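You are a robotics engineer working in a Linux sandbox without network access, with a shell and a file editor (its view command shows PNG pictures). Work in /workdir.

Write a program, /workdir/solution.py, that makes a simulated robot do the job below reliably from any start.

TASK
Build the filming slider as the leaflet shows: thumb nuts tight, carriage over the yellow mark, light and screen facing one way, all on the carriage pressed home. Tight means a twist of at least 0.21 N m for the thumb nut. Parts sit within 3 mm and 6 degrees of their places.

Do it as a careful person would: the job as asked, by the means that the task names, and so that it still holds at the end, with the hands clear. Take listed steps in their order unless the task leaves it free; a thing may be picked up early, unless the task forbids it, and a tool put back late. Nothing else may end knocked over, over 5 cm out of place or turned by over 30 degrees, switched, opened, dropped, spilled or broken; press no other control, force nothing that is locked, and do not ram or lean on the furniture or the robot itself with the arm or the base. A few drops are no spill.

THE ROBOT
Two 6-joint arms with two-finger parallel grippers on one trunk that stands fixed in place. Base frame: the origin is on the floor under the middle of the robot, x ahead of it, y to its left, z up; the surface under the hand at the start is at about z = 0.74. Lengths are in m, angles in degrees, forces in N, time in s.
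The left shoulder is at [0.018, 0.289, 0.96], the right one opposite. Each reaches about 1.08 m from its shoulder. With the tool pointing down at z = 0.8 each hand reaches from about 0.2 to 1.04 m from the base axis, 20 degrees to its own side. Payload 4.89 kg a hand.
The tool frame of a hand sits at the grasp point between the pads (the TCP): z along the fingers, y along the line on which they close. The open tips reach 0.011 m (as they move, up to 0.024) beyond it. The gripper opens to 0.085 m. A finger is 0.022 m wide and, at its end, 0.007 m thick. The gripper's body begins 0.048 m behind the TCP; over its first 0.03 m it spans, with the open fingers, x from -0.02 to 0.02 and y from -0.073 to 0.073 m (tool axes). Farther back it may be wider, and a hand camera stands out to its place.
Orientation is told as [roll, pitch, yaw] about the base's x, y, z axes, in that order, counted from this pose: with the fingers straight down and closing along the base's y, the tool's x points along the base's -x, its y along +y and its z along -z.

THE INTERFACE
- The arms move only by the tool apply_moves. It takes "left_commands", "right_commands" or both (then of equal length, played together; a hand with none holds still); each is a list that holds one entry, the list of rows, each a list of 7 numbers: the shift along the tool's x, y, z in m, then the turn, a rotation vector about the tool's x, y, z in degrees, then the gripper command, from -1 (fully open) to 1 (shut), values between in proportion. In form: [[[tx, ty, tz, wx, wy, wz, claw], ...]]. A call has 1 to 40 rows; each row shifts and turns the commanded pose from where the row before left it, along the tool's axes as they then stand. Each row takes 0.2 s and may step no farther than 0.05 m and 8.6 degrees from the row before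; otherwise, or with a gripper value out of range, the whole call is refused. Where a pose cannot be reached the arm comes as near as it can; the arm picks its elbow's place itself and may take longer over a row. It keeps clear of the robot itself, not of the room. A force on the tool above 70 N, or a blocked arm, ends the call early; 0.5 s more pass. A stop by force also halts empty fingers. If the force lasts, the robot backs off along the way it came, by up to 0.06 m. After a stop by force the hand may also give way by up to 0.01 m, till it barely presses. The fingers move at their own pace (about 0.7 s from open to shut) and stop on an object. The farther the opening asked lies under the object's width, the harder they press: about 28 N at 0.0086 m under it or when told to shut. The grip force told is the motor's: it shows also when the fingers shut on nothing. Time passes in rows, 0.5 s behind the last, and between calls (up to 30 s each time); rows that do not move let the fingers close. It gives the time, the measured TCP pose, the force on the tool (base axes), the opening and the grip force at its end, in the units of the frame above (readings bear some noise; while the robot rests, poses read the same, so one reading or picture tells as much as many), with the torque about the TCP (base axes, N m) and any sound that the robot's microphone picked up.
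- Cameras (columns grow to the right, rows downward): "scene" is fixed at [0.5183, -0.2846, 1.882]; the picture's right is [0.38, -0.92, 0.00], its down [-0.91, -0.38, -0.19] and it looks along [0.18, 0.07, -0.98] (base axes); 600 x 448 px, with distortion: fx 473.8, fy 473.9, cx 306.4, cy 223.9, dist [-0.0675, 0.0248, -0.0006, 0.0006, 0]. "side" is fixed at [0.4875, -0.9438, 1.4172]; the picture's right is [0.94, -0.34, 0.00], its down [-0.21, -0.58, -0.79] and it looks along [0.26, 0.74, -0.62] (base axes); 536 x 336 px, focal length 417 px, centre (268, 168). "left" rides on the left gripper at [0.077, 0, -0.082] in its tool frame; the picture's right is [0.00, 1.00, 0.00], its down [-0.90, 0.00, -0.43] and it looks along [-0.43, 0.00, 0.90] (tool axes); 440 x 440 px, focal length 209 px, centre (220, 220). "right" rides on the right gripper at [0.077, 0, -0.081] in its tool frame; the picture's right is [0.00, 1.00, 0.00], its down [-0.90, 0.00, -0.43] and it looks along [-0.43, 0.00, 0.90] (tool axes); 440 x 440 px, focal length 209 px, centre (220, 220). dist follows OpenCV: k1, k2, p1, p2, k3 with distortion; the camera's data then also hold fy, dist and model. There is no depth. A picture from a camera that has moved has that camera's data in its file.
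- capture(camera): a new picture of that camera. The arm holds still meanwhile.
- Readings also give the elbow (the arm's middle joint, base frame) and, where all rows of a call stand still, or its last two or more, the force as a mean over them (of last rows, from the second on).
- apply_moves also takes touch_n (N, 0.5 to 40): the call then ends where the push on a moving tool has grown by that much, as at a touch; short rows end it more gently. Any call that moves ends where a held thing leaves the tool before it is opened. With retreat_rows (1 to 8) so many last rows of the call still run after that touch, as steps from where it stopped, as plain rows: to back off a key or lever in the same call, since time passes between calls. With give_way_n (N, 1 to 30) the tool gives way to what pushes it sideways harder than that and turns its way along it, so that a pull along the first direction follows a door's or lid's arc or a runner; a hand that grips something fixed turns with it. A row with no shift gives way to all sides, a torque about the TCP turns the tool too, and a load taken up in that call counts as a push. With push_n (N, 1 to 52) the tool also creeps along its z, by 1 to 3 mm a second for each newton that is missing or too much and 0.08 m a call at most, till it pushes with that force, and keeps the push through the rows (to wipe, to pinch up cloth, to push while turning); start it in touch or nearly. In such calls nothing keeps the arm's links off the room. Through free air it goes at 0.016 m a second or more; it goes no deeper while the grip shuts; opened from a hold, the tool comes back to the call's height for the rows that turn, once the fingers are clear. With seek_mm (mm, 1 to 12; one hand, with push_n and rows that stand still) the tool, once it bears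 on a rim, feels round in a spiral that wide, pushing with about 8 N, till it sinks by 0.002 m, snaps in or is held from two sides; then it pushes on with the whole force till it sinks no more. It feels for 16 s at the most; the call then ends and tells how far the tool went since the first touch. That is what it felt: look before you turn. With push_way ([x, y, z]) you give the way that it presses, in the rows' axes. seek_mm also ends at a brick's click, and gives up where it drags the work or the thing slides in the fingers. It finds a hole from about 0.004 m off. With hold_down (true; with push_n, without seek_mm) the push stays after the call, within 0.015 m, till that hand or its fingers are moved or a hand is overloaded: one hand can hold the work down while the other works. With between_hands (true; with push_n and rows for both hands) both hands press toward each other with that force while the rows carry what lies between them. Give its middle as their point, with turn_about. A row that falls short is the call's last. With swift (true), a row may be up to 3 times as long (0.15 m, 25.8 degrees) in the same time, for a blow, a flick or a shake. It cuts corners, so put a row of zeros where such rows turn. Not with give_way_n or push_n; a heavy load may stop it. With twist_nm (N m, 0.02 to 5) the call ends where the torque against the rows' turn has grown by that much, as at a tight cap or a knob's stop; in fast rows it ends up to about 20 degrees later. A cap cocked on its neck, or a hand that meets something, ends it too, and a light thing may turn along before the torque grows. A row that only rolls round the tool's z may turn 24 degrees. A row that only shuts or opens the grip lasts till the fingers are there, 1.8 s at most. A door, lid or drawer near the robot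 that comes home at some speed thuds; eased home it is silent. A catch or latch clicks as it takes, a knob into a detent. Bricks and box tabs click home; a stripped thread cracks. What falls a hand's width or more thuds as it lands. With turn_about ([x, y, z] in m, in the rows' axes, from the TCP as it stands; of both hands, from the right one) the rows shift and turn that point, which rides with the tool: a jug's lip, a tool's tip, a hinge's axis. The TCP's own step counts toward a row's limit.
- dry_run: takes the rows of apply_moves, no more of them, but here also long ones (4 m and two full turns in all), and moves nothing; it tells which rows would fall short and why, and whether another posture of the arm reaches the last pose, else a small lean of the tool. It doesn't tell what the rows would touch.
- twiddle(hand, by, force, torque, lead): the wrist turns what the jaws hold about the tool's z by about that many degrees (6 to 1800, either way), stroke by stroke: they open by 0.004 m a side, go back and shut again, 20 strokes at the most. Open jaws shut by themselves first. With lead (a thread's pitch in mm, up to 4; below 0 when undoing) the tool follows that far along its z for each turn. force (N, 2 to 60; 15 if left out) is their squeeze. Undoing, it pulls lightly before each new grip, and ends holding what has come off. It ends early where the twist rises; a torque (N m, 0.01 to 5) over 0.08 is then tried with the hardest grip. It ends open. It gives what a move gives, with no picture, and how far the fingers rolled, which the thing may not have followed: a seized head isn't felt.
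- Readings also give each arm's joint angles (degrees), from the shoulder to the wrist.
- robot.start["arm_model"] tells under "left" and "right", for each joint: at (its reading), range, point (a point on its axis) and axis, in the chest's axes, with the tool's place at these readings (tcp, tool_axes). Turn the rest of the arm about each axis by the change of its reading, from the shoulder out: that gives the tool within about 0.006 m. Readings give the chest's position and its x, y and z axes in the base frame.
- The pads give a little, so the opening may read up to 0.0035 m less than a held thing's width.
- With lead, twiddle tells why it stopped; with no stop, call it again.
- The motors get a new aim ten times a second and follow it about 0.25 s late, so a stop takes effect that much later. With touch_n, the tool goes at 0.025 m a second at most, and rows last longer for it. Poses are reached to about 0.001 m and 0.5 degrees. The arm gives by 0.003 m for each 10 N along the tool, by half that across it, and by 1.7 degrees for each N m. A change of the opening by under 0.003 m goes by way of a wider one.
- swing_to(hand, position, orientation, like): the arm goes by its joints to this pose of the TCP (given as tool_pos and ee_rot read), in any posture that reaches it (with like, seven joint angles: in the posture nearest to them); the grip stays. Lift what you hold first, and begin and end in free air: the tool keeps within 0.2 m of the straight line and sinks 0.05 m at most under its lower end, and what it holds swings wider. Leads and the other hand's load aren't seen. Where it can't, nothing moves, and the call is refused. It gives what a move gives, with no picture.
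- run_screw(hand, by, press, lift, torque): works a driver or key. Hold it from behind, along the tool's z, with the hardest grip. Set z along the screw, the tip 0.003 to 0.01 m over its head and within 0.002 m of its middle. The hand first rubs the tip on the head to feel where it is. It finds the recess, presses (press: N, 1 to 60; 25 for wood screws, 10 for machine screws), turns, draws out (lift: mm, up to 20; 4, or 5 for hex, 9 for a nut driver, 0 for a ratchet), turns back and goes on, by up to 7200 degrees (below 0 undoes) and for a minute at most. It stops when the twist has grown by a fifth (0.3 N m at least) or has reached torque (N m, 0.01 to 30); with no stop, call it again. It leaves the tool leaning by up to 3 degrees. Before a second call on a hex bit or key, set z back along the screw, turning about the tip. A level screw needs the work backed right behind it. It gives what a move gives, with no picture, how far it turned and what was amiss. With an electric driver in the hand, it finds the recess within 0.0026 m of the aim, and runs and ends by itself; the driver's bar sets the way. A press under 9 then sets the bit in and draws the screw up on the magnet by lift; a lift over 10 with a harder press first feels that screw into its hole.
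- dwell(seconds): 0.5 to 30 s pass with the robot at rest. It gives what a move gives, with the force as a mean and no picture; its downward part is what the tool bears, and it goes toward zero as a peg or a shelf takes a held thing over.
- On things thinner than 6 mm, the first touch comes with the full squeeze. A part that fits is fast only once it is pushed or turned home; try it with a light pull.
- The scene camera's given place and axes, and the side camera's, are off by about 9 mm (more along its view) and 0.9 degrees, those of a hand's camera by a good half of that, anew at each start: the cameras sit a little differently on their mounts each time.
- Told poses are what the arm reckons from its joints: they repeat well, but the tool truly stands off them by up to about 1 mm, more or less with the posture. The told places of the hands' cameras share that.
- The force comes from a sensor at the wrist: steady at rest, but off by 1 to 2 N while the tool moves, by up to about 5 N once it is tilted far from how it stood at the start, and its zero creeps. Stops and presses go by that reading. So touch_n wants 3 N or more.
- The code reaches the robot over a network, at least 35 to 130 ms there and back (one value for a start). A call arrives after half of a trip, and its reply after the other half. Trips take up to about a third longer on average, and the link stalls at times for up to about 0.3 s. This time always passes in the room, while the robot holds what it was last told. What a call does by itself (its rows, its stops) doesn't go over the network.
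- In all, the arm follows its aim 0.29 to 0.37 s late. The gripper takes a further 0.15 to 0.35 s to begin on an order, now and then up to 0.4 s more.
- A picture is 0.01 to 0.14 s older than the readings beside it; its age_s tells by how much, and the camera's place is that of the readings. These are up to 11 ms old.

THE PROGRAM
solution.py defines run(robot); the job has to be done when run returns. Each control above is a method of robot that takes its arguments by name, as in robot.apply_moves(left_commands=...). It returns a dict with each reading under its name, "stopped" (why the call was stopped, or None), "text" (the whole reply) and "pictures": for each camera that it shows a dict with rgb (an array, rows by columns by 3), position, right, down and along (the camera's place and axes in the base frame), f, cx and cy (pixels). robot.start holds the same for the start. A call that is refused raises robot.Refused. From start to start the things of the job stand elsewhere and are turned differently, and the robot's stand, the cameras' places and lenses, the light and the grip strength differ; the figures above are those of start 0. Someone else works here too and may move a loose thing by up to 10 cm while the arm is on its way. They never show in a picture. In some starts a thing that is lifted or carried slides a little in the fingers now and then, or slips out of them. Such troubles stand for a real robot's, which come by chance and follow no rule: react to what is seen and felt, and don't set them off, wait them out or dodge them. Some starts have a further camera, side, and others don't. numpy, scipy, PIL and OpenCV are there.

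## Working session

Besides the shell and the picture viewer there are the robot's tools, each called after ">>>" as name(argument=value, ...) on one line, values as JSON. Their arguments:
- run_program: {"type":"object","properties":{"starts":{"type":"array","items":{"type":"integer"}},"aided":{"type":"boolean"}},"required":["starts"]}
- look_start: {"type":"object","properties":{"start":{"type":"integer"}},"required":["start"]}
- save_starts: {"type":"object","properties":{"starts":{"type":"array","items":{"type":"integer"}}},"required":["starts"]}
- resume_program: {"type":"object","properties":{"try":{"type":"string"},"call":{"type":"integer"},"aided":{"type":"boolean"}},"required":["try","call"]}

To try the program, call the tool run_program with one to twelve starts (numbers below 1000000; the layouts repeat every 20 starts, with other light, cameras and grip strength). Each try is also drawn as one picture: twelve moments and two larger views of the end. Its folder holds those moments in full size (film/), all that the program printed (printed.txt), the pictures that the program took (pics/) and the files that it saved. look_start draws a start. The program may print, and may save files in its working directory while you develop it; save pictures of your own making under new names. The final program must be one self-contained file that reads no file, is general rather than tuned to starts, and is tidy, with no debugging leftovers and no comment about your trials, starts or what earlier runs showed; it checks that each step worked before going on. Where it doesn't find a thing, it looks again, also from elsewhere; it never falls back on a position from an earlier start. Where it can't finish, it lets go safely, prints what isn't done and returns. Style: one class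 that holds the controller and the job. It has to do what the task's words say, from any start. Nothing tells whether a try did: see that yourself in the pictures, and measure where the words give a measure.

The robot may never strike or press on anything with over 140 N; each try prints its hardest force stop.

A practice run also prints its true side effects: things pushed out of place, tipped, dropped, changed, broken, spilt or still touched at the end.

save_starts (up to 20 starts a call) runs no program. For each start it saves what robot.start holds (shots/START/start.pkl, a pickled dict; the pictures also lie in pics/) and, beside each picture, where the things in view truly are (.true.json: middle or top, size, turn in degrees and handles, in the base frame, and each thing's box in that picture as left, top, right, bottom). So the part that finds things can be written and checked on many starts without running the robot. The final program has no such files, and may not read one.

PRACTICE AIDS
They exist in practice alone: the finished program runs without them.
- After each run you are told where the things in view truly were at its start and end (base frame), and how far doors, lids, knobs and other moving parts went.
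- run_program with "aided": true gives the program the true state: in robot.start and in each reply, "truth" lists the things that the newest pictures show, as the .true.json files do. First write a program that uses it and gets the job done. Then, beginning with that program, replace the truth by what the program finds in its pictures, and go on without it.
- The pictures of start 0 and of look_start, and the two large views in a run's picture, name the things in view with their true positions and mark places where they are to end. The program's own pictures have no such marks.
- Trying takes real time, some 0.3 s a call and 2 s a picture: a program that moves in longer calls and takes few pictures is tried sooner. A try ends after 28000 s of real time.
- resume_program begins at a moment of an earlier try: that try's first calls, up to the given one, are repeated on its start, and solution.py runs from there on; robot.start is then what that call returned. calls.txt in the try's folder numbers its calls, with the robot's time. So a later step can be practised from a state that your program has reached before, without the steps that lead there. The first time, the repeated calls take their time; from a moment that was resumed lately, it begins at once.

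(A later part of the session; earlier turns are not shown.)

```bash
cd /workdir; cat src/d_class.py src/b_kinds.py
```

```text
# ------------------------------------------------------------------------------------ the job

SIDE = {"left": 1, "right": -1}
KIT = ("rail", "rail", "cradle", "phone", "carriage", "bar", "saddle", "saddle", "clamp", "clamp", "riser",
       "windscreen", "light", "microphone", "nut", "nut")
# The leaflet's steps: the part, what it goes on, where on that, and how far it slides on; in millimetres.
STEPS = (("saddle", "bed", (155, 0, 12.2), 48), ("saddle", "bed", (-155, 0, 12.2), 48),
         ("rail", "bed", (0, 28, 24.2), 10), ("rail", "bed", (0, -28, 24.2), 10),
         ("clamp", "bed", (-155, 0, 35), 25.3), ("clamp", "bed", (155, 0, 35), 25.3),
         ("nut", "bed", (-155, 0, 47), 13.3), ("nut", "bed", (155, 0, 47), 13.3),
         ("carriage", "bed", (0, 0, 30.6), 8.6), ("riser", "carriage", (0, 0, 17.9), 11.2),
         ("cradle", "riser", (0, 0, 24.1), 11.4), ("phone", "cradle", (0, 0, 19), 82.5),
         ("bar", "cradle", (0, 0, 92), 9.5), ("light", "bar", (-35, 0, 11), 11.2),
         ("microphone", "bar", (35, 0, 11), 12), ("windscreen", "microphone", (0, 0, 26), 29))
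LATCHING = ("riser", "cradle", "bar", "light", "microphone", "windscreen")
# How far above its place a part that does not latch may come to bear, and still count as home.
SLACK = {"nut": 0.009, "phone": 0.012}
# Where to try next, beside its place, when a part catches.
NUDGES = 0.9 * MM * np.array([(0, 0), (0, 0), (0, 1), (0, -1), (1, 0), (-1, 0), (1, 1), (-1, -1), (-1, 1), (1, -1)])
ATTEMPTS = 6
WORK_DEPTH = 0.38  # how far behind the bed's middle parts are sought


class SliderBuilder:
    """Drives the two arms and builds the slider."""

    def __init__(self, robot):
        self.robot = robot
        self.state = dict(robot.start)
        self.sounds = []
        self.trim = {hand: np.zeros(3) for hand in HANDS}
        self.arms = {hand: self.measure_arm(robot.start, hand) for hand in HANDS}
        self.claw = {hand: -1.0 for hand in HANDS}
        self.mounts = {hand: np.eye(4) for hand in HANDS}
        self.tint = {hand: None for hand in HANDS}
        self.held = {hand: None for hand in HANDS}
        self.missed = {hand: [] for hand in HANDS}
        self.table = 0.74
        self.area = None
        self.mishaps = 0
        self.things = []
        self.lost = [new_thing(name) for name in KIT]
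        self.bed = new_thing("bed")
        self.built = [self.bed]

    # ---- readings and plain moves

    def act(self, control, **arguments):
        """Uses one of the robot's controls and keeps its readings."""
        reply = getattr(self.robot, control)(**arguments)
        self.state.update(reply)
        self.sounds += str(reply.get("heard", "")).replace(",", " ").split()
        self.follow()
        return reply

    def follow(self):
        """Lets held things follow their hands, and notices when one has left the fingers."""
        for hand, held in self.held.items():
            if held:
                held.thing.pose = self.tool(hand) @ held.seat
                if self.opening(hand) < held.width - 0.003 or "left the tool" in (self.state["stopped"] or ""):
                    self.held[hand] = None
                    self.forget(held.thing)
                    raise RuntimeError("the %s slipped out of the fingers" % held.thing.name)

    def forget(self, thing):
        """Marks a thing as one that has to be found again."""
        self.things = [other for other in self.things if other is not thing]
        self.lost.append(thing)

    def tool(self, hand):
        T = np.eye(4)
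        T[:3, :3] = Rotation.from_euler("xyz", self.state[hand + "_ee_rot"], degrees=True).as_matrix() * (-1, 1, -1)
        T[:3, 3] = self.state[hand + "_tool_pos"] + self.trim[hand]
        return T

    def opening(self, hand):
        return float(np.clip(self.state[hand + "_grip_width"], 0, FULL_OPENING))

    def rows(self, hand, poses, step):
        """Rows that lead from the present pose through the given ones."""
        rows, here = [], self.tool(hand)
        for goal in poses:
            turn = untwist(inv(here) @ goal)[3:]
            shift = goal[:3, 3] - here[:3, 3]
            count = int(max(1, np.ceil(norm(shift) / step), np.ceil(norm(turn) / (8.5 * DEG))))
            for k in range(count):
                axes = here[:3, :3] @ twist(np.r_[0, 0, 0, turn * k / count])[:3, :3]
                rows.append([*map(float, np.r_[shift @ axes, turn / DEG] / count), self.claw[hand]])
            here = goal
        return rows

    def still(self, hand, count):
        return [[0.0] * 6 + [self.claw[hand]]] * count

    def play(self, hand, rows, **options):
        """Runs rows and tells why they were stopped, if they were."""
        for first in range(0, len(rows), 40):
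            if self.act("apply_moves", **{hand + "_commands": [rows[first:first + 40]]}, **options)["stopped"]:
                break
        return self.state["stopped"]

    def move(self, hand, *poses, step=0.03, rest=0, **options):
        return self.play(hand, self.rows(hand, poses, step) + self.still(hand, rest), **options)

    def set_opening(self, hand, opening):
        self.claw[hand] = float(np.clip(1 - 2 * opening / FULL_OPENING, -1, 1))

    def grip(self, hand, opening):
        """Brings the fingers to an opening, or as far as they get."""
        self.set_opening(hand, opening)
        self.play(hand, self.still(hand, 2))

    # ---- reach and room

    @staticmethod
    def measure_arm(start, hand):
        """The shoulder's place and the links' lengths, from the arm's model."""
        model = start["arm_model"][hand]
        base, _, _, elbow, wrist, hinge, flange = np.array(model["point"])
        across = np.array(model["axis"][1])
        centre = flange + np.dot(hinge - flange, model["axis"][6]) * np.array(model["axis"][6])

        def length(link):
            return norm(link - across * (link @ across))

        return Record(shoulder=base + start["chest position"], upper=length(elbow - base), fore=length(wrist - elbow),
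                      offset=abs((hinge - base) @ across), wrist=norm(centre - hinge),
                      hand=norm(centre - model["tcp"]))

    def posture(self, hand, T):
        """For a tool pose: the reach left, the last joint's angle, and points along wrist and forearm."""
        arm = self.arms[hand]
        centre = T[:3, 3] - arm.hand * T[:3, 2]
        out = centre - arm.shoulder
        heading = np.arctan2(out[1], out[0]) + SIDE[hand] * np.arcsin(min(arm.offset / norm(out[:2]), 1))
        across = np.array([-np.sin(heading), np.cos(heading), 0])
        ahead = np.cross(T[:3, 2], across)
        ahead /= norm(ahead)
        hinge = centre - arm.wrist * ahead
        wrist = hinge + SIDE[hand] * arm.offset * across
        span = norm(wrist - arm.shoulder)
        along = (wrist - arm.shoulder) / span
        part = (span ** 2 + arm.upper ** 2 - arm.fore ** 2) / (2 * span)
        elbow = arm.shoulder + part * along + np.sqrt(max(arm.upper ** 2 - part ** 2, 0)) * np.cross(along, across)
        roll = np.arccos(np.clip(-T[:3, 0] @ ahead, -1, 1)) / DEG
        links = np.vstack([np.linspace(centre, hinge, 3), np.linspace(hinge, wrist, 3), np.linspace(wrist, elbow, 7)])
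        return Record(spare=arm.upper + arm.fore - span, roll=roll, links=links, heading=heading / DEG)

    def reaches(self, hand, T, spare=0.008):
        posture = self.posture(hand, T)
        return posture.spare > spare and posture.roll < 155

    def drawn_in(self, hand, T):
        """T, brought toward the shoulder till the arm reaches it."""
        inward = (self.arms[hand].shoulder - T[:3, 3])[:2]
        for _ in range(80):
            if self.posture(hand, T).spare > 0.008:
                break
            T = shifted(T, *(0.005 * inward / norm(inward)))
        return T

    def clear(self, hand, T, opening, margin, skip=(), load=None):
        """Whether hand, wrist and load keep the margin from all known things but those to skip."""
        links = self.posture(hand, T).links
        bodies = [(gripper_shape(2 * int(np.ceil(opening / 0.002))), T, 0), (HAND_BODY, T, 0.005)]
        if load:
            bodies.append((load.thing.shape, T @ load.seat, 0))
        if any(heights(shape, at).min() < self.table + max(margin - 0.01, -0.0002) for shape, at, _ in bodies):
            return False
        for thing in self.things + self.lost:
            if thing.pose is None or any(thing is other for other in skip) or (load and thing is load.thing):
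                continue
            room = margin + (0.008 if thing.name in ("leaflet", "prop") else 0)
            if any(touching(shape, at, thing.shape, thing.pose, room + more) for shape, at, more in bodies):
                return False
            local = carry(inv(thing.pose), links)[:, None]
            if norm(local - np.clip(local, *thing.shape.bounds), axis=2).min() < 0.068 + room:
                return False
        return True

    def crossing(self, hand, start, goal):
        """Poses between two, turning the wrist the way that its joint allows."""
        ends = []
        for T in (start, goal):
            yaw, *slant = hand_angles(T)
            heading = self.posture(hand, T).heading
            ends.append(np.r_[T[:3, 3], heading + wrap(yaw - heading), slant])
        change = ends[1] - ends[0]
        count = int(np.ceil(max(norm(change[:3]) / 0.02, norm(change[3:]) / 4.1, 0.1)))
        return [hand_pose(q[:3], *q[3:]) for q in np.linspace(*ends, count + 1)]

    def route(self, hand, goal):
        """Three clear legs to the goal: up, across and down."""
        start, load = self.tool(hand), self.held[hand]
        opening = max(self.opening(hand), FULL_OPENING * (1 - self.claw[hand]) / 2)
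        lowest = max(start[2, 3], goal[2, 3])
        for margin in (0.022, 0.008):
            for height in lowest + np.arange(0, 0.32, 0.02):
                up, over = (self.drawn_in(hand, shifted(T, z=height - T[2, 3])) for T in (start, goal))
                legs = [self.crossing(hand, *ends) for ends in ((start, up), (up, over), (over, goal))]
                if all(self.clear(hand, T, opening, room, load=load)
                       for leg, room in zip((legs[1], legs[0][2:], legs[2][:-1]), (margin, 0, 0)) for T in leg):
                    return legs
        raise RuntimeError("no clear way for the %s hand" % hand)

    def travel(self, hand, goal):
        """Takes a hand through free air to a pose, with the other one out of its way."""
        other = HANDS[hand == "left"]
        if norm(self.tool(other)[:3, 3] - self.home(other)[:3, 3]) > 0.03:
            self.fly(other, self.home(other))
        self.fly(hand, goal)

    def home(self, hand):
        return hand_pose([0.42, 0.66 * SIDE[hand], self.table + 0.3])

    def fly(self, hand, goal):
        poses = []
        for leg in self.route(hand, goal):
            if norm(untwist(inv(leg[0]) @ leg[-1])) > 0.002:
                poses += leg[2:-1:2] + [leg[-1]] * 2
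        stop = self.move(hand, *poses, goal, step=0.045)
        if stop or not alike(self.tool(hand), goal, 0.01, 3):
            self.missed[hand].append(goal)
            raise RuntimeError("the %s arm did not get there: %s" % (hand, stop or "it fell short"))

    def misses(self, hand, T):
        """How often the hand has failed to get to a pose like this one."""
        return sum(alike(T, goal, 0.12, 25) for goal in self.missed[hand])

    # ---- looking

    def look(self, hand):
        """A picture from a hand's camera, with all that is needed to measure in it."""
        picture = self.act("capture", camera=hand)["pictures"][hand]
        told = np.eye(4)
        told[:3, :3] = Rotation.from_matrix(np.array([picture[k] for k in ("right", "down", "along")]).T).as_matrix()
        told[:3, 3] = picture["position"]
        self.trim[hand] = self.trim[hand] + told[:3, 3] - carry(self.tool(hand), CAMERA_AT)
        self.follow()
        rgb = np.asarray(picture["rgb"])
        view = Record(hand=hand, told=told, camera=told @ self.mounts[hand], rgb=rgb, channels=edge_channels(rgb),
                      f=picture["f"], centre=np.array([picture["cx"], picture["cy"]]) - 0.5,
                      tool=self.tool(hand), gripper=gripper_shape(round(self.opening(hand) / MM)))
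        view.open = ~grow(silhouette(view, view.gripper, view.tool), 6)
        tint = tints(rgb)
        table = table_tint(tint, view.open)
        if table is not None:
            self.tint[hand] = table
        if self.tint[hand] is None:
            raise RuntimeError("the %s camera does not show the table" % hand)
        view.colours = colour_maps(tint - self.tint[hand])
        return view

    def viewpoint(self, hand, target, distance, yaw, lean=0):
        """A pose that the hand can take to see a point from about that distance and side."""
        for further in (0, 0.04, 0.08, 0.14):
            for turn, more in ((0, 0), (0, 12), (0, 24), (0.5, 12), (0.5, 24), (1, 24), (1, 36), (1, 48)):
                heading = self.posture(hand, hand_pose(target)).heading
                T = hand_pose([0, 0, 0], yaw + turn * wrap(heading - yaw), lean + more)
                T = shifted(T, *(target - carry(T, CAMERA_AT + (distance + further) * SIGHT)))
                if self.reaches(hand, T) and self.clear(hand, T, FULL_OPENING, 0.022) and self.misses(hand, T) < 2:
                    return T
        raise RuntimeError("the %s hand cannot look there" % hand)

    def look_at(self, hand, target, distance, yaw, lean=0):
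        self.set_opening(hand, FULL_OPENING)
        self.travel(hand, self.viewpoint(hand, np.asarray(target), distance, yaw, lean))
        return self.look(hand)

    def rating(self, views, thing):
        """How well the views that show the thing's place bear it out."""
        total = weight = 0
        for view in views:
            colour, share = colour_match(view, thing, self.things)
            if share > 0.4:
                total += share * max(colour, 0) * edge_match(view, thing, self.things)[0]
                weight += share
        return total / (weight + 0.3)

    def borne_out(self, views, thing):
        """Whether the views show the thing where it is taken to be."""
        return self.rating(views, thing) > 0.2 and agreement(views, thing, self.things) > 0.6

    def settle(self, views, thing, kick=0.0):
        """Fits a thing that lies on a level surface, also from poses that far off."""
        turn = kick / thing.shape.radius
        kicks = [s * np.array([x, y, 0, 0, 0, z]) for s in SIDES if kick
                 for x, y, z in ((kick, 0, 0), (0, kick, 0), (0, 0, turn), (0, kick / 2, turn), (0, kick / 2, -turn))]
        turns = thing.period or 10 < tilt_of(thing.pose) < 170
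        return best_fit(views, thing, self.things, kicks, (5, 5, 0), (0, 0, 6 if turns else 0))

    def rests(self, thing, faces):
        """Poses in which the thing lies on the table, over the origin, after each of some turns."""
        poses = [twist(np.r_[0, 0, 0, DEG * face]) @ pose(*-thing.shape.middle) for face in faces]
        return [levelled(thing.shape, T, self.table) for T in poses]

    def recognise(self, views, thing, rests=()):
        """Looks for a thing anywhere in the views, standing or in one of the rests; puts it at its best pose
        and gives its rating."""
        rests = [pose(z=self.table + HOLDER_HEIGHT * (thing.name in HOLDERS)), *rests]
        known, others = thing.pose, [other for other in self.things if other is not thing]
        found = [pair for view in views for rest in rests for pair in candidates(view, thing, rest, others)]
        fits, tried = [], []
        for _, T in sorted(found, key=itemgetter(0), reverse=True):
            repeated = any(alike(T, earlier, 0.003, 0.003 / thing.shape.radius / DEG) for earlier in tried)
            too_far = thing is not self.bed and (inv(self.bed.pose) @ T)[1, 3] > WORK_DEPTH
            if repeated or too_far or len(tried) > 6 + len(rests):
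                continue
            tried.append(T)
            for flip in (0, 180) if thing.period == 360 else (0,):
                middle = pose(*carry(T, thing.shape.middle))
                thing.pose = middle @ pose(yaw=flip) @ inv(middle) @ T
                self.settle(views, thing)
                fits.append((self.rating(views, thing), thing.pose))
        for _, thing.pose in sorted(fits, key=itemgetter(0), reverse=True)[:3]:
            self.settle(views, thing, 0.005)
            fits.append((self.rating(views, thing), thing.pose))
            if fits[-1][0] > 0.45:
                break
        rating, thing.pose = max([(0.0, known), *fits], key=itemgetter(0))
        return rating

    def locate(self, views, thing, guesses, last):
        """Fits a thing in any pose from each of the guesses, and puts it at the best pose.

        Of poses that look alike, the one turned least from the last known pose is taken.
        """
        def tried(T, free=True):
            thing.pose = T
            best_fit(views, thing, self.things, [], 4, 5) if free else self.settle(views, thing)
            merit = self.rating(views, thing) - 0.01 * norm(untwist(inv(last) @ thing.pose)[3:]) + 0.03 * (not free)
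            if thing.name in PALE_SIDE:
                merit += 0.06 * np.clip(facing(views, thing, self.things), -1, 1)
            return merit, thing.pose

        _, T = max(map(tried, guesses), key=itemgetter(0))
        merit, T = max((tried(turned(thing.shape, T, flip)) for flip in 180 * np.eye(4, 3)), key=itemgetter(0))
        if thing.name == "rail":
            T = turned(thing.shape, T, (-np.arctan2(T[2, 1], T[2, 2]) / DEG, 0, 0))
        levels = self.table + HOLDER_HEIGHT * np.arange(1 + (thing.name in HOLDERS))
        squared = [tried(levelled(thing.shape, T, level), free=False) for level in levels]
        leaning = [] if any(alike(T, square, 0.003, 5) for _, square in squared) else [(merit, T)]
        _, thing.pose = max(leaning + squared, key=itemgetter(0))



# ------------------------------------------------------------------------------------ the kit

def kind(colour, period, grips=(), spare=(), **geometry):
    """A kind of thing.  Its origin is the middle of its underside and x runs along the slider.

    period is the turn after which it looks the same (0 if it is round).  The grips serve to fit it,
    the spare ones to move it on the table and to turn it over.
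    """
    return Record(colour=colour, period=period, grips=grips, spare=spare, shape=make_shape(**geometry))


def pinch(yaw, width, tip, aside=0, lean=0):
    """A grip from above: the tool's yaw and lean against the thing; in millimetres the width there,
    the height of the fingertips and their offset toward the camera."""
    return Record(yaw=yaw, width=width * MM, tip=tip * MM, aside=aside * MM, lean=lean)


def across(axis, width, z, x=0, y=0):
    """A grip from any side that closes along one of the thing's axes on a point; in millimetres."""
    turn = {"x": (0, 0, 90), "y": (0, 0, 0), "z": (90, 0, 0)}[axis]
    return Record(frame=twist(np.r_[MM * np.array([x, y, z]), DEG * np.array(turn)]), width=width * MM)


SIDES = (-1, 1)
KINDS = {
    "bed": kind("plain", 180,
                boxes=[box(356, 109.4, 3.5, 12.2)] + [box(2.6, 90, 12.2, 14.8, x=137.3 * s) for s in SIDES]
                + [box(6, 12, 12.2, 34, x=174.3 * s, y=28 * t) for s in SIDES for t in SIDES],
                rods=[rod(5.3, 12.2, 60.3, x=155 * s) for s in SIDES],
                lines=[((4 * s, -54, 12.3), (4 * s, 54, 12.3)) for s in SIDES]),
    "saddle": kind("blue", 180, [pinch(90, 30, 6)],
                   [across("x", 30, 9), across("z", 20, 10), across("x", 30, 6, y=33)],
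                   boxes=[box(30, 90.4, 0, 12), box(30, 40, 12, 19.8)]
                   + [box(30, 8.4, 12, 19.4, y=41 * s) for s in SIDES],
                   holes=[rod(7.4, 0, 19.8)]),
    "rail": kind("plain", 180, [pinch(0, 15, 2.5)], [across("y", 15, 7.5), across("y", 15, 7.5, x=60)],
                 rods=[rod(14.4, -169, 169, y=7.5, axis=0)]),
    "clamp": kind("red", 180, [pinch(90, 30, 2.5)],
                  [across("x", 30, 6), across("z", 12, 6), across("x", 30, 7, y=33)],
                  boxes=[box(30, 90, 4, 12.2), box(30, 39, 0, 4)] + [box(30, 8.2, 0, 4, y=40.9 * s) for s in SIDES],
                  holes=[rod(7.4, 0, 12.2)]),
    "nut": kind("plain", 0, [pinch(0, 27.5, 5)], [across("y", 27.5, 10.5)],
                rods=[rod(14, 0, 4.5), rod(27.5, 4.5, 16.6)], holes=[rod(6.3, 0, z) for z in (0, 16.6)]),
    "carriage": kind("plain", 180, [pinch(0, 20, 18.7), pinch(90, 32, 18.7)],
                     [across("y", 20, 23), across("x", 32, 23), across("y", 40, 3), across("z", 29, 14.4)],
                     boxes=[box(95.4, 91.4, 8.6, 17.5), box(31.8, 20, 17.5, 28.8), box(95.4, 40, 0, 8.6)]
                     + [box(95.4, 9, 0, 8.6, y=41.2 * s) for s in SIDES]),
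    "riser": kind("red", 180, [pinch(0, 36, 6), pinch(90, 50, 6)],
                  [across("y", 36, 12), across("x", 50, 10), across("z", 35, 17.5)],
                  boxes=[box(49.7, 36, 0, 23.5), box(31.8, 19.8, 23.5, 35)]),
    "cradle": kind("plain", 180, [pinch(0, 36, 3, 9, -8)],
                   [across("y", 36, 7), across("x", 13, 64, x=81.25), across("y", 24, 60, x=81.25)],
                   boxes=[box(49.6, 35.6, 0, 13), box(175.5, 23.6, 13, 19)]
                   + [box(13, 23.6, 19, 92, x=81.25 * s) for s in SIDES]
                   + [box(8.25, 7.3, 19, 46.5, x=70.625 * s, y=8.15 * t) for s in SIDES for t in SIDES],
                   rods=[rod(7.6, 92, 101.5, x=81 * s) for s in SIDES]),
    "phone": kind("plain", 360, [pinch(0, 8, 48)],
                  [across("y", 8, 35.2), across("z", 70.4, 35.2)] + [across("y", 8, z) for z in (12, 58)]
                  + [across("z", 70.4, 35.2, x=x) for x in (-30, 30, -58, 58)],
                  boxes=[box(146, 7.8, 0, 70.4)]),
    "bar": kind("blue", 360, [pinch(0, 24, 2)],
                [across("y", 24, 5.5), across("x", 18, 16.5, x=-35), across("z", 11, 5.5)]
                + [across("y", 24, 5.5, x=70 * s) for s in SIDES],
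                boxes=[box(179.8, 23.9, 0, 11), box(18, 10.3, 11, 22.2, x=-35)], rods=[rod(8.6, 11, 23, x=35)],
                holes=[rod(9, 0, 11, x=81 * s) for s in SIDES]),
    "light": kind("plain", 360, [pinch(0, 22, 28), pinch(90, 56, 28)],
                  [across("y", 22, 33), across("x", 56, 30), across("y", 26, 7)],
                  boxes=[box(31.5, 26, 0, 13), box(55.4, 21.4, 13, 52)]),
    "microphone": kind("plain", 0, [pinch(0, 18, 31)], [across("y", 28, 14), across("y", 18, 42)],
                       rods=[rod(27.8, 0, 25.2), rod(17.9, 25.2, 55)]),
    "windscreen": kind("orange", 0, [pinch(0, 34, 14)], [across("y", 34, 20)],
                       rods=[rod(33.8, 0, 40), rod(26, 43.5, 44)], holes=[rod(18, 0, 0)]),
    "rack": kind(None, 180, boxes=[box(200, 14, 0, 4)] + [box(20, 68, 0, 12, x=107 * s) for s in SIDES]),
    "stand": kind(None, 180, boxes=[box(85, 21, 0, 19.2, y=14.6 * s) for s in SIDES]),
    "tower": kind(None, 180, boxes=[box(180, 28, 50, 170 + 25 * k) for k in range(3)]),
    "leaflet": kind("paper", 360, boxes=[box(426, 307, -4, 0, y=153.5)]),
    "prop": kind(None, 360, boxes=[box(426, 180 - 25 * k, 0, 44 * k, y=90 + 12.5 * k) for k in range(1, 7)]),
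}
LEAFLET_SLOPE = twist([0, 0, 0, 60 * DEG, 0, 0])
PALE_SIDE = {"phone": 1, "light": -1}
HOLDERS = {"rail": "rack", "phone": "stand"}
HOLDER_HEIGHT = 0.004
FACES = np.array([(0, 0, 0), (0, 90, 0), (0, -90, 0), (90, 0, 0), (-90, 0, 0), (180, 0, 0)])


def fingertip(opening):
    """How far the fingertips reach beyond the TCP at an opening."""
    return 0.024 - 0.06 + np.sqrt(0.06 ** 2 - (opening / 2 - 0.005) ** 2)


@lru_cache(maxsize=None)
def gripper_shape(opening_mm):
    """The fingers and the palm in the tool's frame."""
    half, tip = opening_mm / 2, fingertip(opening_mm * MM) / MM
    boxes = [box(44, 76, -92, -64), box(36, 40, -64, -45)]
    for near, far, width, low, high in ((half, half + 7.5, 22, tip - 38, tip),
                                        (half + 7.5, half + 14, 15, tip - 38, tip - 6),
                                        (half, half + 18, 28, tip - 50, tip - 36),
                                        (half + 18, half + 30, 28, tip - 56, tip - 41),
                                        (0.7 * half + 2, 0.65 * half + 46, 39, -60, tip - 50),
                                        (0.3 * half + 4, 0.27 * half + 62, 39, -92, -60)):
        boxes += [box(width, far - near, low, high, y=s * (near + far) / 2) for s in SIDES]
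    return make_shape(boxes)


HAND_BODY = make_shape([box(32, 26, -113, -81, x=82), box(26, 32, -118, -81, x=-41), box(36, 12, -122, -102, x=50)],
                       [rod(76, -200, -92)])
FINGER_LINES = (((11, 49.2, 7), (11, 49.2, -22)), ((11, 44.1, 7), (11, 44.1, -22)), ((11, 44, 7.6), (11, 48.5, 7.6)),
                ((7, 42.3, 10), (-7, 42.3, 10)), ((-11, 42.6, 6), (-11, 42.6, -20)),
                ((11, 44.6, -26.5), (11, 48.8, -26.5)))
FINGER_EDGES = make_shape(lines=[np.array(line) * (1, s, 1) for line in FINGER_LINES for s in SIDES])
CAMERA_AT = np.array([0.0769, 0, -0.0815])
SIGHT = np.array([-0.37, 0, 0.93])
FULL_OPENING = 0.085
GAP = 0.011


def with_turns(name, T, width, key, cost):
    """A grasp, and those that differ from it only by a turn after which the thing looks the same."""
    return [Record(pose=pose(yaw=turn) @ T @ pose(z=-fingertip(width)), width=width, key=key, cost=cost)
            for turn in range(0, 360, KINDS[name].period or 20)]


@lru_cache(maxsize=None)
def fitting_grasps(name):
    """Ways to hold a part so that it can be put on: the tool's pose in its frame, the width there and a cost."""
    grasps = []
    for (rank, grip), flip, lean in product(enumerate(KINDS[name].grips), (0, 180) if KINDS[name].period == 360 else (0,),
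                                            (0,) if name == "nut" else (0, -12, 12, -22, 22, -32, 32)):
        height = grip.tip + 0.011 * abs(np.sin((grip.lean + lean) * DEG))
        tips = pose(yaw=grip.yaw + flip) @ hand_pose([-grip.aside, 0, height], 0, grip.lean + lean)
        grasps += with_turns(name, tips, grip.width, (rank, flip, lean), 1.5 * rank)
    return grasps


@lru_cache(maxsize=None)
def spare_grasps(name):
    """Ways to hold a part from all sides; the more of the pads lies on it, the less they cost."""
    shape, grasps = KINDS[name].shape, []
    pad = MM * np.mgrid[-10:11:2, 0:1, -17:0:2].reshape(3, -1).T
    for (rank, grip), flip, lean, depth in product(enumerate(KINDS[name].spare), (0, 180), np.arange(0, 360, 7.5),
                                                   (-7, -3.5, -1.5, 3, 9)):
        tips = grip.frame @ hand_pose([0, 0, 0], flip, lean) @ pose(z=depth * MM)
        cover = min(inside(shape, carry(tips, pad + (0, s * (grip.width / 2 - MM), 0))).mean() for s in SIDES)
        T, width = tips @ pose(z=-fingertip(grip.width)), round(grip.width / MM)
        bodies = ((gripper_shape(width + 4), 0.0008), (gripper_shape(width + 12), 0.0008), (HAND_BODY, 0.012))
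        if cover > 0.08 and not any(touching(body, T, shape, np.eye(4), margin) for body, margin in bodies):
            grasps += with_turns(name, tips, grip.width, (rank, flip, lean, depth), 1.5 * rank + 1.5 / cover)
    return grasps


def level_grasps(thing):
    """Ways to take a thing that leans on something: from above, with the fingers closing level on its outline."""
    points = carry(thing.pose, np.vstack([thing.shape.points, thing.shape.probes]))
    middle, flattest = carry(thing.pose, thing.shape.middle), thing.pose[:3, np.abs(thing.pose[2, :3]).argmin()]
    grasps = []
    for turn, along, depth in product(range(0, 360, 90), (0, -0.4, 0.4, -0.7, 0.7), range(0, 24, 2)):
        tips = hand_pose(middle, np.arctan2(flattest[1], flattest[0]) / DEG + turn)
        tips = tips @ pose(along * thing.shape.radius, 0, depth * MM)
        x, y, z = carry(inv(tips), points).T
        between = y[(np.abs(x) < 0.011) & (z < 0)]
        if len(between) and 0.7 * np.ptp(y) < np.ptp(between) < FULL_OPENING - GAP:
            width = np.ptp(between)
            T = inv(thing.pose) @ tips @ pose(y=between.min() + width / 2, z=-fingertip(width))
            grasps.append(Record(pose=T, width=width, key=(turn, along, depth), cost=12 * abs(along) - depth))
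    return grasps
```

>>> run_program(starts=[19,34,22,27])

```text
start 19: the program ran to its end; ended at 1212 s after 480 calls; force stops 0; side effects: none; picture: runs/024_start19/film.png
truly, at the start (base frame, m): slider bed middle [0.6, -0.05, 0.77], turned -90.0 degrees; rail saddle middle [0.512, 0.18, 0.75], turned 67.0 degrees; carbon rail middle [0.453, -0.051, 0.751], turned -99.0 degrees; rail clamp middle [0.383, -0.202, 0.746], turned 176.0 degrees; rail saddle middle [0.658, 0.23, 0.75], turned 169.0 degrees; carbon rail middle [0.492, -0.057, 0.751], turned -99.0 degrees; rail clamp middle [0.484, -0.338, 0.746], turned -105.0 degrees; slider carriage middle [0.449, 0.395, 0.755], turned -55.0 degrees; phone middle [0.697, -0.343, 0.779], turned -71.0 degrees; thumb nut middle [0.596, 0.357, 0.748], turned -152.0 degrees; thumb nut middle [0.579, -0.312, 0.748], turned -157.0 degrees; riser block middle [0.529, 0.247, 0.758], turned 2.0 degrees; phone cradle middle [0.572, -0.473, 0.791], turned -70.0 degrees; top bar middle [0.712, -0.102, 0.751], turned 95.0 degrees; mini light panel middle [0.759, 0.196, 0.766], turned -120.0 degrees; microphone middle [0.718, 0.109, 0.768], turned -93.0 degrees
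truly, at the end (base frame, m): slider bed middle [0.599, -0.05, 0.77], turned -90.0 degrees; rail saddle middle [0.599, -0.205, 0.763], turned 90.0 degrees; carbon rail middle [0.572, -0.049, 0.772], turned -90.0 degrees; rail clamp middle [0.6, -0.205, 0.781], turned 90.0 degrees; rail saddle middle [0.601, 0.105, 0.763], turned 90.0 degrees; carbon rail middle [0.628, -0.048, 0.772], turned -90.0 degrees; rail clamp middle [0.6, 0.104, 0.781], turned -90.0 degrees; slider carriage middle [0.599, -0.05, 0.786], turned -90.0 degrees; phone middle [0.599, -0.05, 0.867], turned -90.0 degrees; thumb nut middle [0.6, 0.105, 0.796], turned 100.0 degrees; thumb nut middle [0.599, -0.205, 0.796], turned 105.0 degrees; riser block middle [0.599, -0.05, 0.807], turned -90.0 degrees; phone cradle middle [0.599, -0.05, 0.864], turned 90.0 degrees; top bar middle [0.599, -0.05, 0.917], turned -90.0 degrees; mini light panel middle [0.6, -0.015, 0.943], turned -89.0 degrees; microphone middle [0.599, -0.085, 0.944], turned -103.0 degrees
The slider is built.
built 16 calls 480 cpu 130 ['snap', 'snap', 'pop', 'snap', 'snap', 'snap', 'snap', 'snap']

start 34: the program ran to its end; ended at 1647 s after 552 calls; force stops 0; side effects: none; picture: runs/024_start34/film.png
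truly, at the start (base frame, m): slider bed middle [0.651, -0.154, 0.77], turned -88.0 degrees; rail saddle middle [0.548, 0.074, 0.75], turned -98.0 degrees; carbon rail middle [0.468, -0.133, 0.751], turned -97.0 degrees; rail clamp middle [0.5, -0.373, 0.746], turned 91.0 degrees; rail saddle middle [0.547, 0.204, 0.75], turned 102.0 degrees; carbon rail middle [0.508, -0.138, 0.751], turned -97.0 degrees; rail clamp middle [0.448, -0.538, 0.746], turned 178.0 degrees; slider carriage middle [0.819, 0.151, 0.755], turned -8.0 degrees; phone middle [0.734, -0.459, 0.779], turned -77.0 degrees; thumb nut middle [0.454, 0.263, 0.748], turned 103.0 degrees; thumb nut middle [0.677, -0.623, 0.748], turned 162.0 degrees; riser block middle [0.646, 0.136, 0.758], turned -38.0 degrees; phone cradle middle [0.57, -0.515, 0.791], turned -175.0 degrees; top bar middle [0.778, -0.201, 0.751], turned -90.0 degrees; mini light panel middle [0.762, 0.262, 0.766], turned -64.0 degrees; microphone middle [0.637, 0.32, 0.768], turned 56.0 degrees
truly, at the end (base frame, m): slider bed middle [0.65, -0.153, 0.77], turned -88.0 degrees; rail saddle middle [0.655, -0.308, 0.763], turned -88.0 degrees; carbon rail middle [0.622, -0.154, 0.772], turned -88.0 degrees; rail clamp middle [0.644, 0.001, 0.781], turned 89.0 degrees; rail saddle middle [0.646, 0.001, 0.763], turned 92.0 degrees; carbon rail middle [0.678, -0.152, 0.772], turned -88.0 degrees; rail clamp middle [0.654, -0.308, 0.781], turned -90.0 degrees; slider carriage middle [0.65, -0.154, 0.786], turned -88.0 degrees; phone middle [0.649, -0.154, 0.867], turned -89.0 degrees; thumb nut middle [0.645, 0.002, 0.796], turned -49.0 degrees; thumb nut middle [0.655, -0.308, 0.796], turned -37.0 degrees; riser block middle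 [0.65, -0.154, 0.807], turned -88.0 degrees; phone cradle middle [0.65, -0.154, 0.864], turned -88.0 degrees; top bar middle [0.65, -0.154, 0.917], turned -89.0 degrees; mini light panel middle [0.649, -0.119, 0.943], turned -89.0 degrees; microphone middle [0.651, -0.189, 0.944], turned 28.0 degrees
Mishap: the rail slipped out of the fingers
The slider is built.
built 16 calls 552 cpu 160 ['snap', 'snap', 'snap', 'pop', 'snap', 'snap', 'snap', 'snap']

start 22: the program ran to its end; ended at 1283 s after 522 calls; force stops 0; side effects: none; picture: runs/024_start22/film.png
truly, at the start (base frame, m): slider bed middle [0.586, -0.146, 0.77], turned -89.0 degrees; rail saddle middle [0.5, 0.282, 0.75], turned 161.0 degrees; carbon rail middle [0.409, -0.206, 0.751], turned -82.0 degrees; rail clamp middle [0.558, -0.436, 0.746], turned 169.0 degrees; rail saddle middle [0.523, 0.149, 0.75], turned -69.0 degrees; carbon rail middle [0.449, -0.201, 0.751], turned -82.0 degrees; rail clamp middle [0.457, -0.477, 0.746], turned 72.0 degrees; slider carriage middle [0.879, 0.083, 0.755], turned -86.0 degrees; phone middle [0.701, -0.481, 0.779], turned -72.0 degrees; thumb nut middle [0.742, 0.18, 0.748], turned 11.0 degrees; thumb nut middle [0.606, -0.524, 0.748], turned 108.0 degrees; riser block middle [0.468, 0.035, 0.758], turned 61.0 degrees; phone cradle middle [0.533, -0.631, 0.791], turned -166.0 degrees; top bar middle [0.722, -0.187, 0.751], turned 92.0 degrees; mini light panel middle [0.722, -0.017, 0.766], turned 3.0 degrees; microphone middle [0.712, 0.088, 0.768], turned 129.0 degrees
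truly, at the end (base frame, m): slider bed middle [0.586, -0.146, 0.77], turned -90.0 degrees; rail saddle middle [0.586, 0.009, 0.763], turned 90.0 degrees; carbon rail middle [0.615, -0.145, 0.772], turned -90.0 degrees; rail clamp middle [0.588, -0.3, 0.781], turned -90.0 degrees; rail saddle middle [0.588, -0.3, 0.763], turned -90.0 degrees; carbon rail middle [0.559, -0.145, 0.772], turned -90.0 degrees; rail clamp middle [0.585, 0.009, 0.781], turned 90.0 degrees; slider carriage middle [0.587, -0.146, 0.786], turned -90.0 degrees; phone middle [0.586, -0.146, 0.867], turned -90.0 degrees; thumb nut middle [0.585, 0.009, 0.796], turned -107.0 degrees; thumb nut middle [0.587, -0.301, 0.796], turned -106.0 degrees; riser block middle [0.587, -0.146, 0.807], turned 90.0 degrees; phone cradle middle [0.587, -0.146, 0.864], turned -90.0 degrees; top bar middle [0.587, -0.146, 0.917], turned -90.0 degrees; mini light panel middle [0.587, -0.111, 0.943], turned -90.0 degrees; microphone middle [0.587, -0.181, 0.944], turned 119.0 degrees
Mishap: the nut is not where it was
The slider is built.
built 16 calls 522 cpu 143 ['snap', 'snap', 'pop', 'snap', 'snap', 'snap', 'snap', 'snap']

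start 27: the program ran to its end; ended at 1213 s after 507 calls; force stops 0; side effects: none; picture: runs/024_start27/film.png
truly, at the start (base frame, m): slider bed middle [0.697, -0.076, 0.77], turned -87.0 degrees; rail saddle middle [0.56, 0.146, 0.75], turned 95.0 degrees; carbon rail middle [0.549, -0.062, 0.751], turned -87.0 degrees; rail clamp middle [0.489, -0.257, 0.746], turned -12.0 degrees; rail saddle middle [0.511, 0.331, 0.75], turned 102.0 degrees; carbon rail middle [0.589, -0.06, 0.751], turned -87.0 degrees; rail clamp middle [0.609, -0.299, 0.746], turned -83.0 degrees; slider carriage middle [0.695, 0.263, 0.755], turned -92.0 degrees; phone middle [0.821, -0.368, 0.779], turned -111.0 degrees; thumb nut middle [0.681, 0.367, 0.748], turned -49.0 degrees; thumb nut middle [0.576, -0.371, 0.748], turned -91.0 degrees; riser block middle [0.528, 0.245, 0.758], turned 10.0 degrees; phone cradle middle [0.723, -0.412, 0.791], turned -101.0 degrees; top bar middle [0.818, -0.115, 0.751], turned 75.0 degrees; mini light panel middle [0.854, 0.307, 0.766], turned -161.0 degrees; microphone middle [0.903, 0.191, 0.768], turned -57.0 degrees
truly, at the end (base frame, m): slider bed middle [0.697, -0.076, 0.77], turned -87.0 degrees; rail saddle middle [0.687, 0.079, 0.763], turned 93.0 degrees; carbon rail middle [0.667, -0.076, 0.772], turned -87.0 degrees; rail clamp middle [0.705, -0.231, 0.781], turned -87.0 degrees; rail saddle middle [0.704, -0.231, 0.763], turned 93.0 degrees; carbon rail middle [0.723, -0.073, 0.772], turned -87.0 degrees; rail clamp middle [0.687, 0.078, 0.781], turned -87.0 degrees; slider carriage middle [0.696, -0.077, 0.786], turned -86.0 degrees; phone middle [0.695, -0.076, 0.867], turned -86.0 degrees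; thumb nut middle [0.688, 0.079, 0.796], turned -176.0 degrees; thumb nut middle [0.705, -0.231, 0.796], turned -179.0 degrees; riser block middle [0.696, -0.077, 0.807], turned -87.0 degrees; phone cradle middle [0.696, -0.077, 0.864], turned -86.0 degrees; top bar middle [0.696, -0.077, 0.917], turned -86.0 degrees; mini light panel middle [0.693, -0.042, 0.943], turned -86.0 degrees; microphone middle [0.698, -0.111, 0.944], turned -90.0 degrees
The slider is built.
built 16 calls 507 cpu 137 ['snap', 'snap', 'snap', 'pop', 'snap', 'snap', 'snap', 'snap']
```

```bash
cd /workdir; for s in 19 34 22 27; do echo "== $s"; grep -E "^(MISHAP|CAUGHT|SLID|tight|placed|final|REGRIP|RELAY|hunt|located)" runs/024_start$s/log.txt | cut -c1-200; done
```

```text
== 19
placed saddle [0.19 0.13 -0.60 | -0.31 -0.30 -0.26] (0.9392 252)
placed saddle [-0.28 0.20 -0.92 | -0.13 -0.14 -0.48] (0.9197 252)
placed rail [-0.22 0.13 -1.34 | -0.02 0.83 0.04] (0.9084 143)
SLID 0.03606
placed rail [-0.11 -0.22 -1.17 | 0.03 0.40 0.10] (0.9568 142)
placed clamp [0.00 0.16 -0.40 | 0.35 -0.05 0.08] (0.9613 125)
placed clamp [-0.04 0.30 -0.19 | 0.22 0.10 -0.24] (0.9459 125)
tight the twist at the wrist rose to the torque asked for [-0.15 -0.16 -0.44 | 0.00 -0.00 -0.00]
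placed nut [-0.51 -0.25 -0.15 | 0.28 0.22 0.00] (0.9366 89)
tight the twist at the wrist rose to the torque asked for [0.39 -0.37 0.16 | 0.00 0.00 -0.00]
placed nut [0.21 0.08 -0.27 | 0.66 0.61 0.00] (0.8928 89)
placed carriage [0.41 -0.16 -1.30 | -0.70 -0.29 -0.57] (0.8943 276)
placed riser [0.19 0.33 -0.34 | 0.89 0.30 0.25] (0.8868 220)
placed cradle [-0.32 -0.34 -0.16 | -0.27 0.28 -0.04] (0.686 544)
placed phone [0.62 0.13 -0.24 | 0.13 0.05 0.25] (0.9783 97)
placed bar [0.02 -0.01 0.01 | 0.07 0.23 -0.15] (0.9225 259)
placed light [0.06 0.51 -0.06 | -0.11 0.18 1.04] (0.9325 186)
placed microphone [0.30 0.64 -0.26 | 0.71 -0.43 0.02] (0.9043 142)
placed windscreen [-0.12 -0.14 0.41 | -0.12 -0.19 -0.00] (0.7464 169)
REGRIP riser right (-0.09078 52.5 0) (1 0 52.5 3) 3.08
final -0.0003182 (1 1) (0.6458 0.5386 0.5322 0.936 0.9169 0.8353 0.7777 0.7775 0.8877 0.9374 0.9199 0.8052 0.545 0.825 0.8548 0.7648 0.7073)
== 34
placed saddle [0.12 -0.16 0.25 | -0.14 -0.15 -0.06] (0.8676 267)
placed saddle [-0.21 0.26 -0.47 | -0.16 0.56 0.09] (0.8663 252)
placed rail [-0.19 0.05 -0.06 | -0.01 0.30 0.03] (0.967 146)
MISHAP the rail slipped out of the fingers
hunt rail 0.4639 (0.4674 -0.1332 0.7442) (0.4655 -0.133 0.7783)
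located 0.7437 0.968 (0.4679 -0.1338 0.7513) (1.908e-14 2.36e-18 1) 0.004
placed rail [-0.17 0.11 0.34 | -0.01 -0.01 -0.12] (0.982 148)
placed clamp [-0.11 -0.78 0.04 | 0.20 0.08 -0.15] (0.9662 124)
placed clamp [-0.02 -0.68 0.45 | 0.03 0.04 -0.02] (0.9745 107)
tight the twist at the wrist rose to the torque asked for [-0.16 -0.13 -0.93 | 0.00 -0.00 -0.00]
placed nut [-0.44 0.09 -0.70 | 0.48 0.60 0.00] (0.8611 89)
tight the twist at the wrist rose to the torque asked for [0.51 -0.03 0.90 | -0.00 0.00 0.00]
placed nut [0.47 0.34 -0.20 | -0.11 0.42 -0.00] (0.8783 89)
SLID 0.06109
placed carriage [0.42 -0.37 -1.65 | -0.39 -0.22 0.09] (0.8624 266)
placed riser [0.23 0.27 -0.58 | 0.61 0.31 0.42] (0.8727 217)
placed cradle [-0.14 -0.02 0.01 | -0.05 0.13 0.01] (0.7356 545)
placed phone [-0.46 0.44 -0.32 | 0.52 0.46 -0.07] (0.9857 131)
SLID 0.04517
placed bar [-0.03 0.09 -0.06 | 0.20 0.17 -0.15] (0.9373 261)
placed light [0.16 0.19 -0.49 | 0.08 0.50 0.70] (0.928 151)
placed microphone [0.65 0.61 -0.31 | 0.62 -1.18 0.14] (0.8345 144)
placed windscreen [-0.17 -0.24 0.23 | -0.29 0.02 -0.00] (0.6797 169)
REGRIP riser right (1.803 52.5 0) (1 0 52.5 3) 3.08
final 0.001558 (1 1) (0.8569 0.6844 0.4824 0.9223 0.9254 0.6548 0.7286 0.9244 0.8178 0.9552 0.9982 0.8389 0.648 0.9014 0.8813 0.6744 0.7146)
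REGRIP riser right (1.756 52.5 0.04671) (1 0 52.5 3) 3.08
final 0.001364 (1 1) (0.8532 0.6404 0.5272 0.9329 0.9232 0.6965 0.742 0.905 0.8522 0.9709 0.9965 0.8259 0.7838 0.8504 0.9533 0.6558 0.7032)
== 22
placed saddle [-0.01 0.20 -0.24 | -0.12 0.21 -0.13] (0.9002 268)
placed saddle [-0.02 0.33 -0.71 | -0.45 0.19 0.12] (0.8087 252)
placed rail [-0.09 -0.01 -0.38 | 0.00 0.51 -0.05] (0.9751 148)
SLID 0.03533
placed rail [-0.04 0.08 -0.15 | -0.01 0.39 -0.10] (0.9749 148)
placed clamp [-0.10 0.11 -0.21 | 0.28 0.10 0.03] (0.9687 125)
placed clamp [-0.02 -0.15 -0.14 | 0.46 -0.07 -0.10] (0.9855 125)
MISHAP the nut is not where it was
hunt nut 0.7122 (0.7944 0.2424 0.7404) (0.7372 0.1789 0.7404)
located 0.7464 0.9456 (0.7939 0.2425 0.7487) (-3.545e-17 4.637e-16 1) -8.094e-14
tight the twist at the wrist rose to the torque asked for [-0.21 -0.21 0.26 | 0.00 -0.00 0.00]
placed nut [-0.22 -0.21 0.11 | 0.20 -0.05 -0.00] (0.9396 89)
tight the twist at the wrist rose to the torque asked for [0.69 -0.56 0.62 | 0.00 0.00 0.00]
placed nut [0.54 -0.04 0.00 | 0.61 0.60 0.00] (0.954 89)
placed carriage [0.06 -0.05 -0.77 | -0.13 0.45 -0.30] (0.8926 283)
placed riser [0.10 0.26 0.13 | 0.63 -0.60 -0.39] (0.8324 218)
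placed cradle [-0.42 -0.00 -0.24 | 0.00 0.40 -0.00] (0.7303 545)
SLID 0.0336
placed phone [0.61 -0.20 -0.60 | 0.17 0.27 0.04] (0.9906 93)
placed bar [0.07 0.48 0.38 | 0.46 0.19 -0.00] (0.9168 269)
placed light [-0.19 0.44 0.18 | 0.30 0.73 0.03] (0.911 149)
placed microphone [0.01 0.27 0.14 | 0.39 0.16 0.15] (0.8105 154)
placed windscreen [0.07 -0.08 0.45 | -0.12 0.26 0.00] (0.7927 169)
REGRIP riser right (0.2112 -52.5 0) (1 0 307.5 3) 3.08
final 0.0006613 (1 1) (0.7434 0.7214 0.6262 0.9566 0.9361 0.8282 0.8378 0.9115 0.6172 0.9578 0.9578 0.834 0.6206 0.8799 0.7794 0.6751 0.6102)
== 27
placed saddle [0.43 0.06 -0.08 | -0.16 0.34 -0.66] (0.88 267)
placed saddle [-0.42 0.65 -1.35 | 0.03 -0.45 0.08] (0.7561 250)
placed rail [-0.03 -0.79 -0.44 | 0.10 -0.20 0.08] (0.708 148)
placed rail [0.03 -0.30 -0.57 | 0.04 0.01 -0.01] (0.6805 148)
placed clamp [0.03 -0.06 0.13 | -0.09 0.33 -0.03] (0.9663 125)
placed clamp [-0.01 0.23 -0.18 | 0.18 0.14 -0.29] (0.9501 124)
tight the twist at the wrist rose to the torque asked for [-0.17 0.50 -0.50 | -0.00 -0.00 0.00]
placed nut [-0.13 0.51 -0.89 | -0.17 0.08 0.00] (0.6988 89)
tight the twist at the wrist rose to the torque asked for [-0.01 0.16 1.36 | -0.00 -0.00 0.00]
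placed nut [0.41 1.08 0.11 | -0.03 -0.01 -0.00] (0.8604 89)
placed carriage [0.26 -0.60 -1.17 | 0.29 -0.05 0.29] (0.6976 272)
SLID 0.03406
placed riser [0.33 0.26 -0.83 | 0.61 0.05 -0.92] (0.7772 201)
placed cradle [0.54 -0.14 0.80 | -0.11 -0.34 -0.01] (0.6381 533)
placed phone [-0.26 -0.43 -0.40 | -0.13 -1.07 -0.22] (0.9705 135)
placed bar [-0.01 0.02 -0.25 | -0.82 -0.36 0.10] (0.9391 257)
SLID 0.03153
placed light [0.32 1.78 -0.20 | 1.85 -0.60 -0.18] (0.6865 158)
placed microphone [0.47 0.78 -0.43 | 0.91 -0.76 -0.17] (0.8027 141)
placed windscreen [-0.04 0.11 0.03 | -0.12 -0.06 -0.00] (0.6667 168)
REGRIP riser right (3.144 52.5 0) (1 0 52.5 3) 3.08
final 0.0001497 (1 1) (0.7972 0.6118 0.5149 0.9362 0.8859 0.7483 0.7703 0.8468 0.8765 0.9686 0.9434 0.7937 0.5893 0.8598 0.9508 0.6803 0.847)
```

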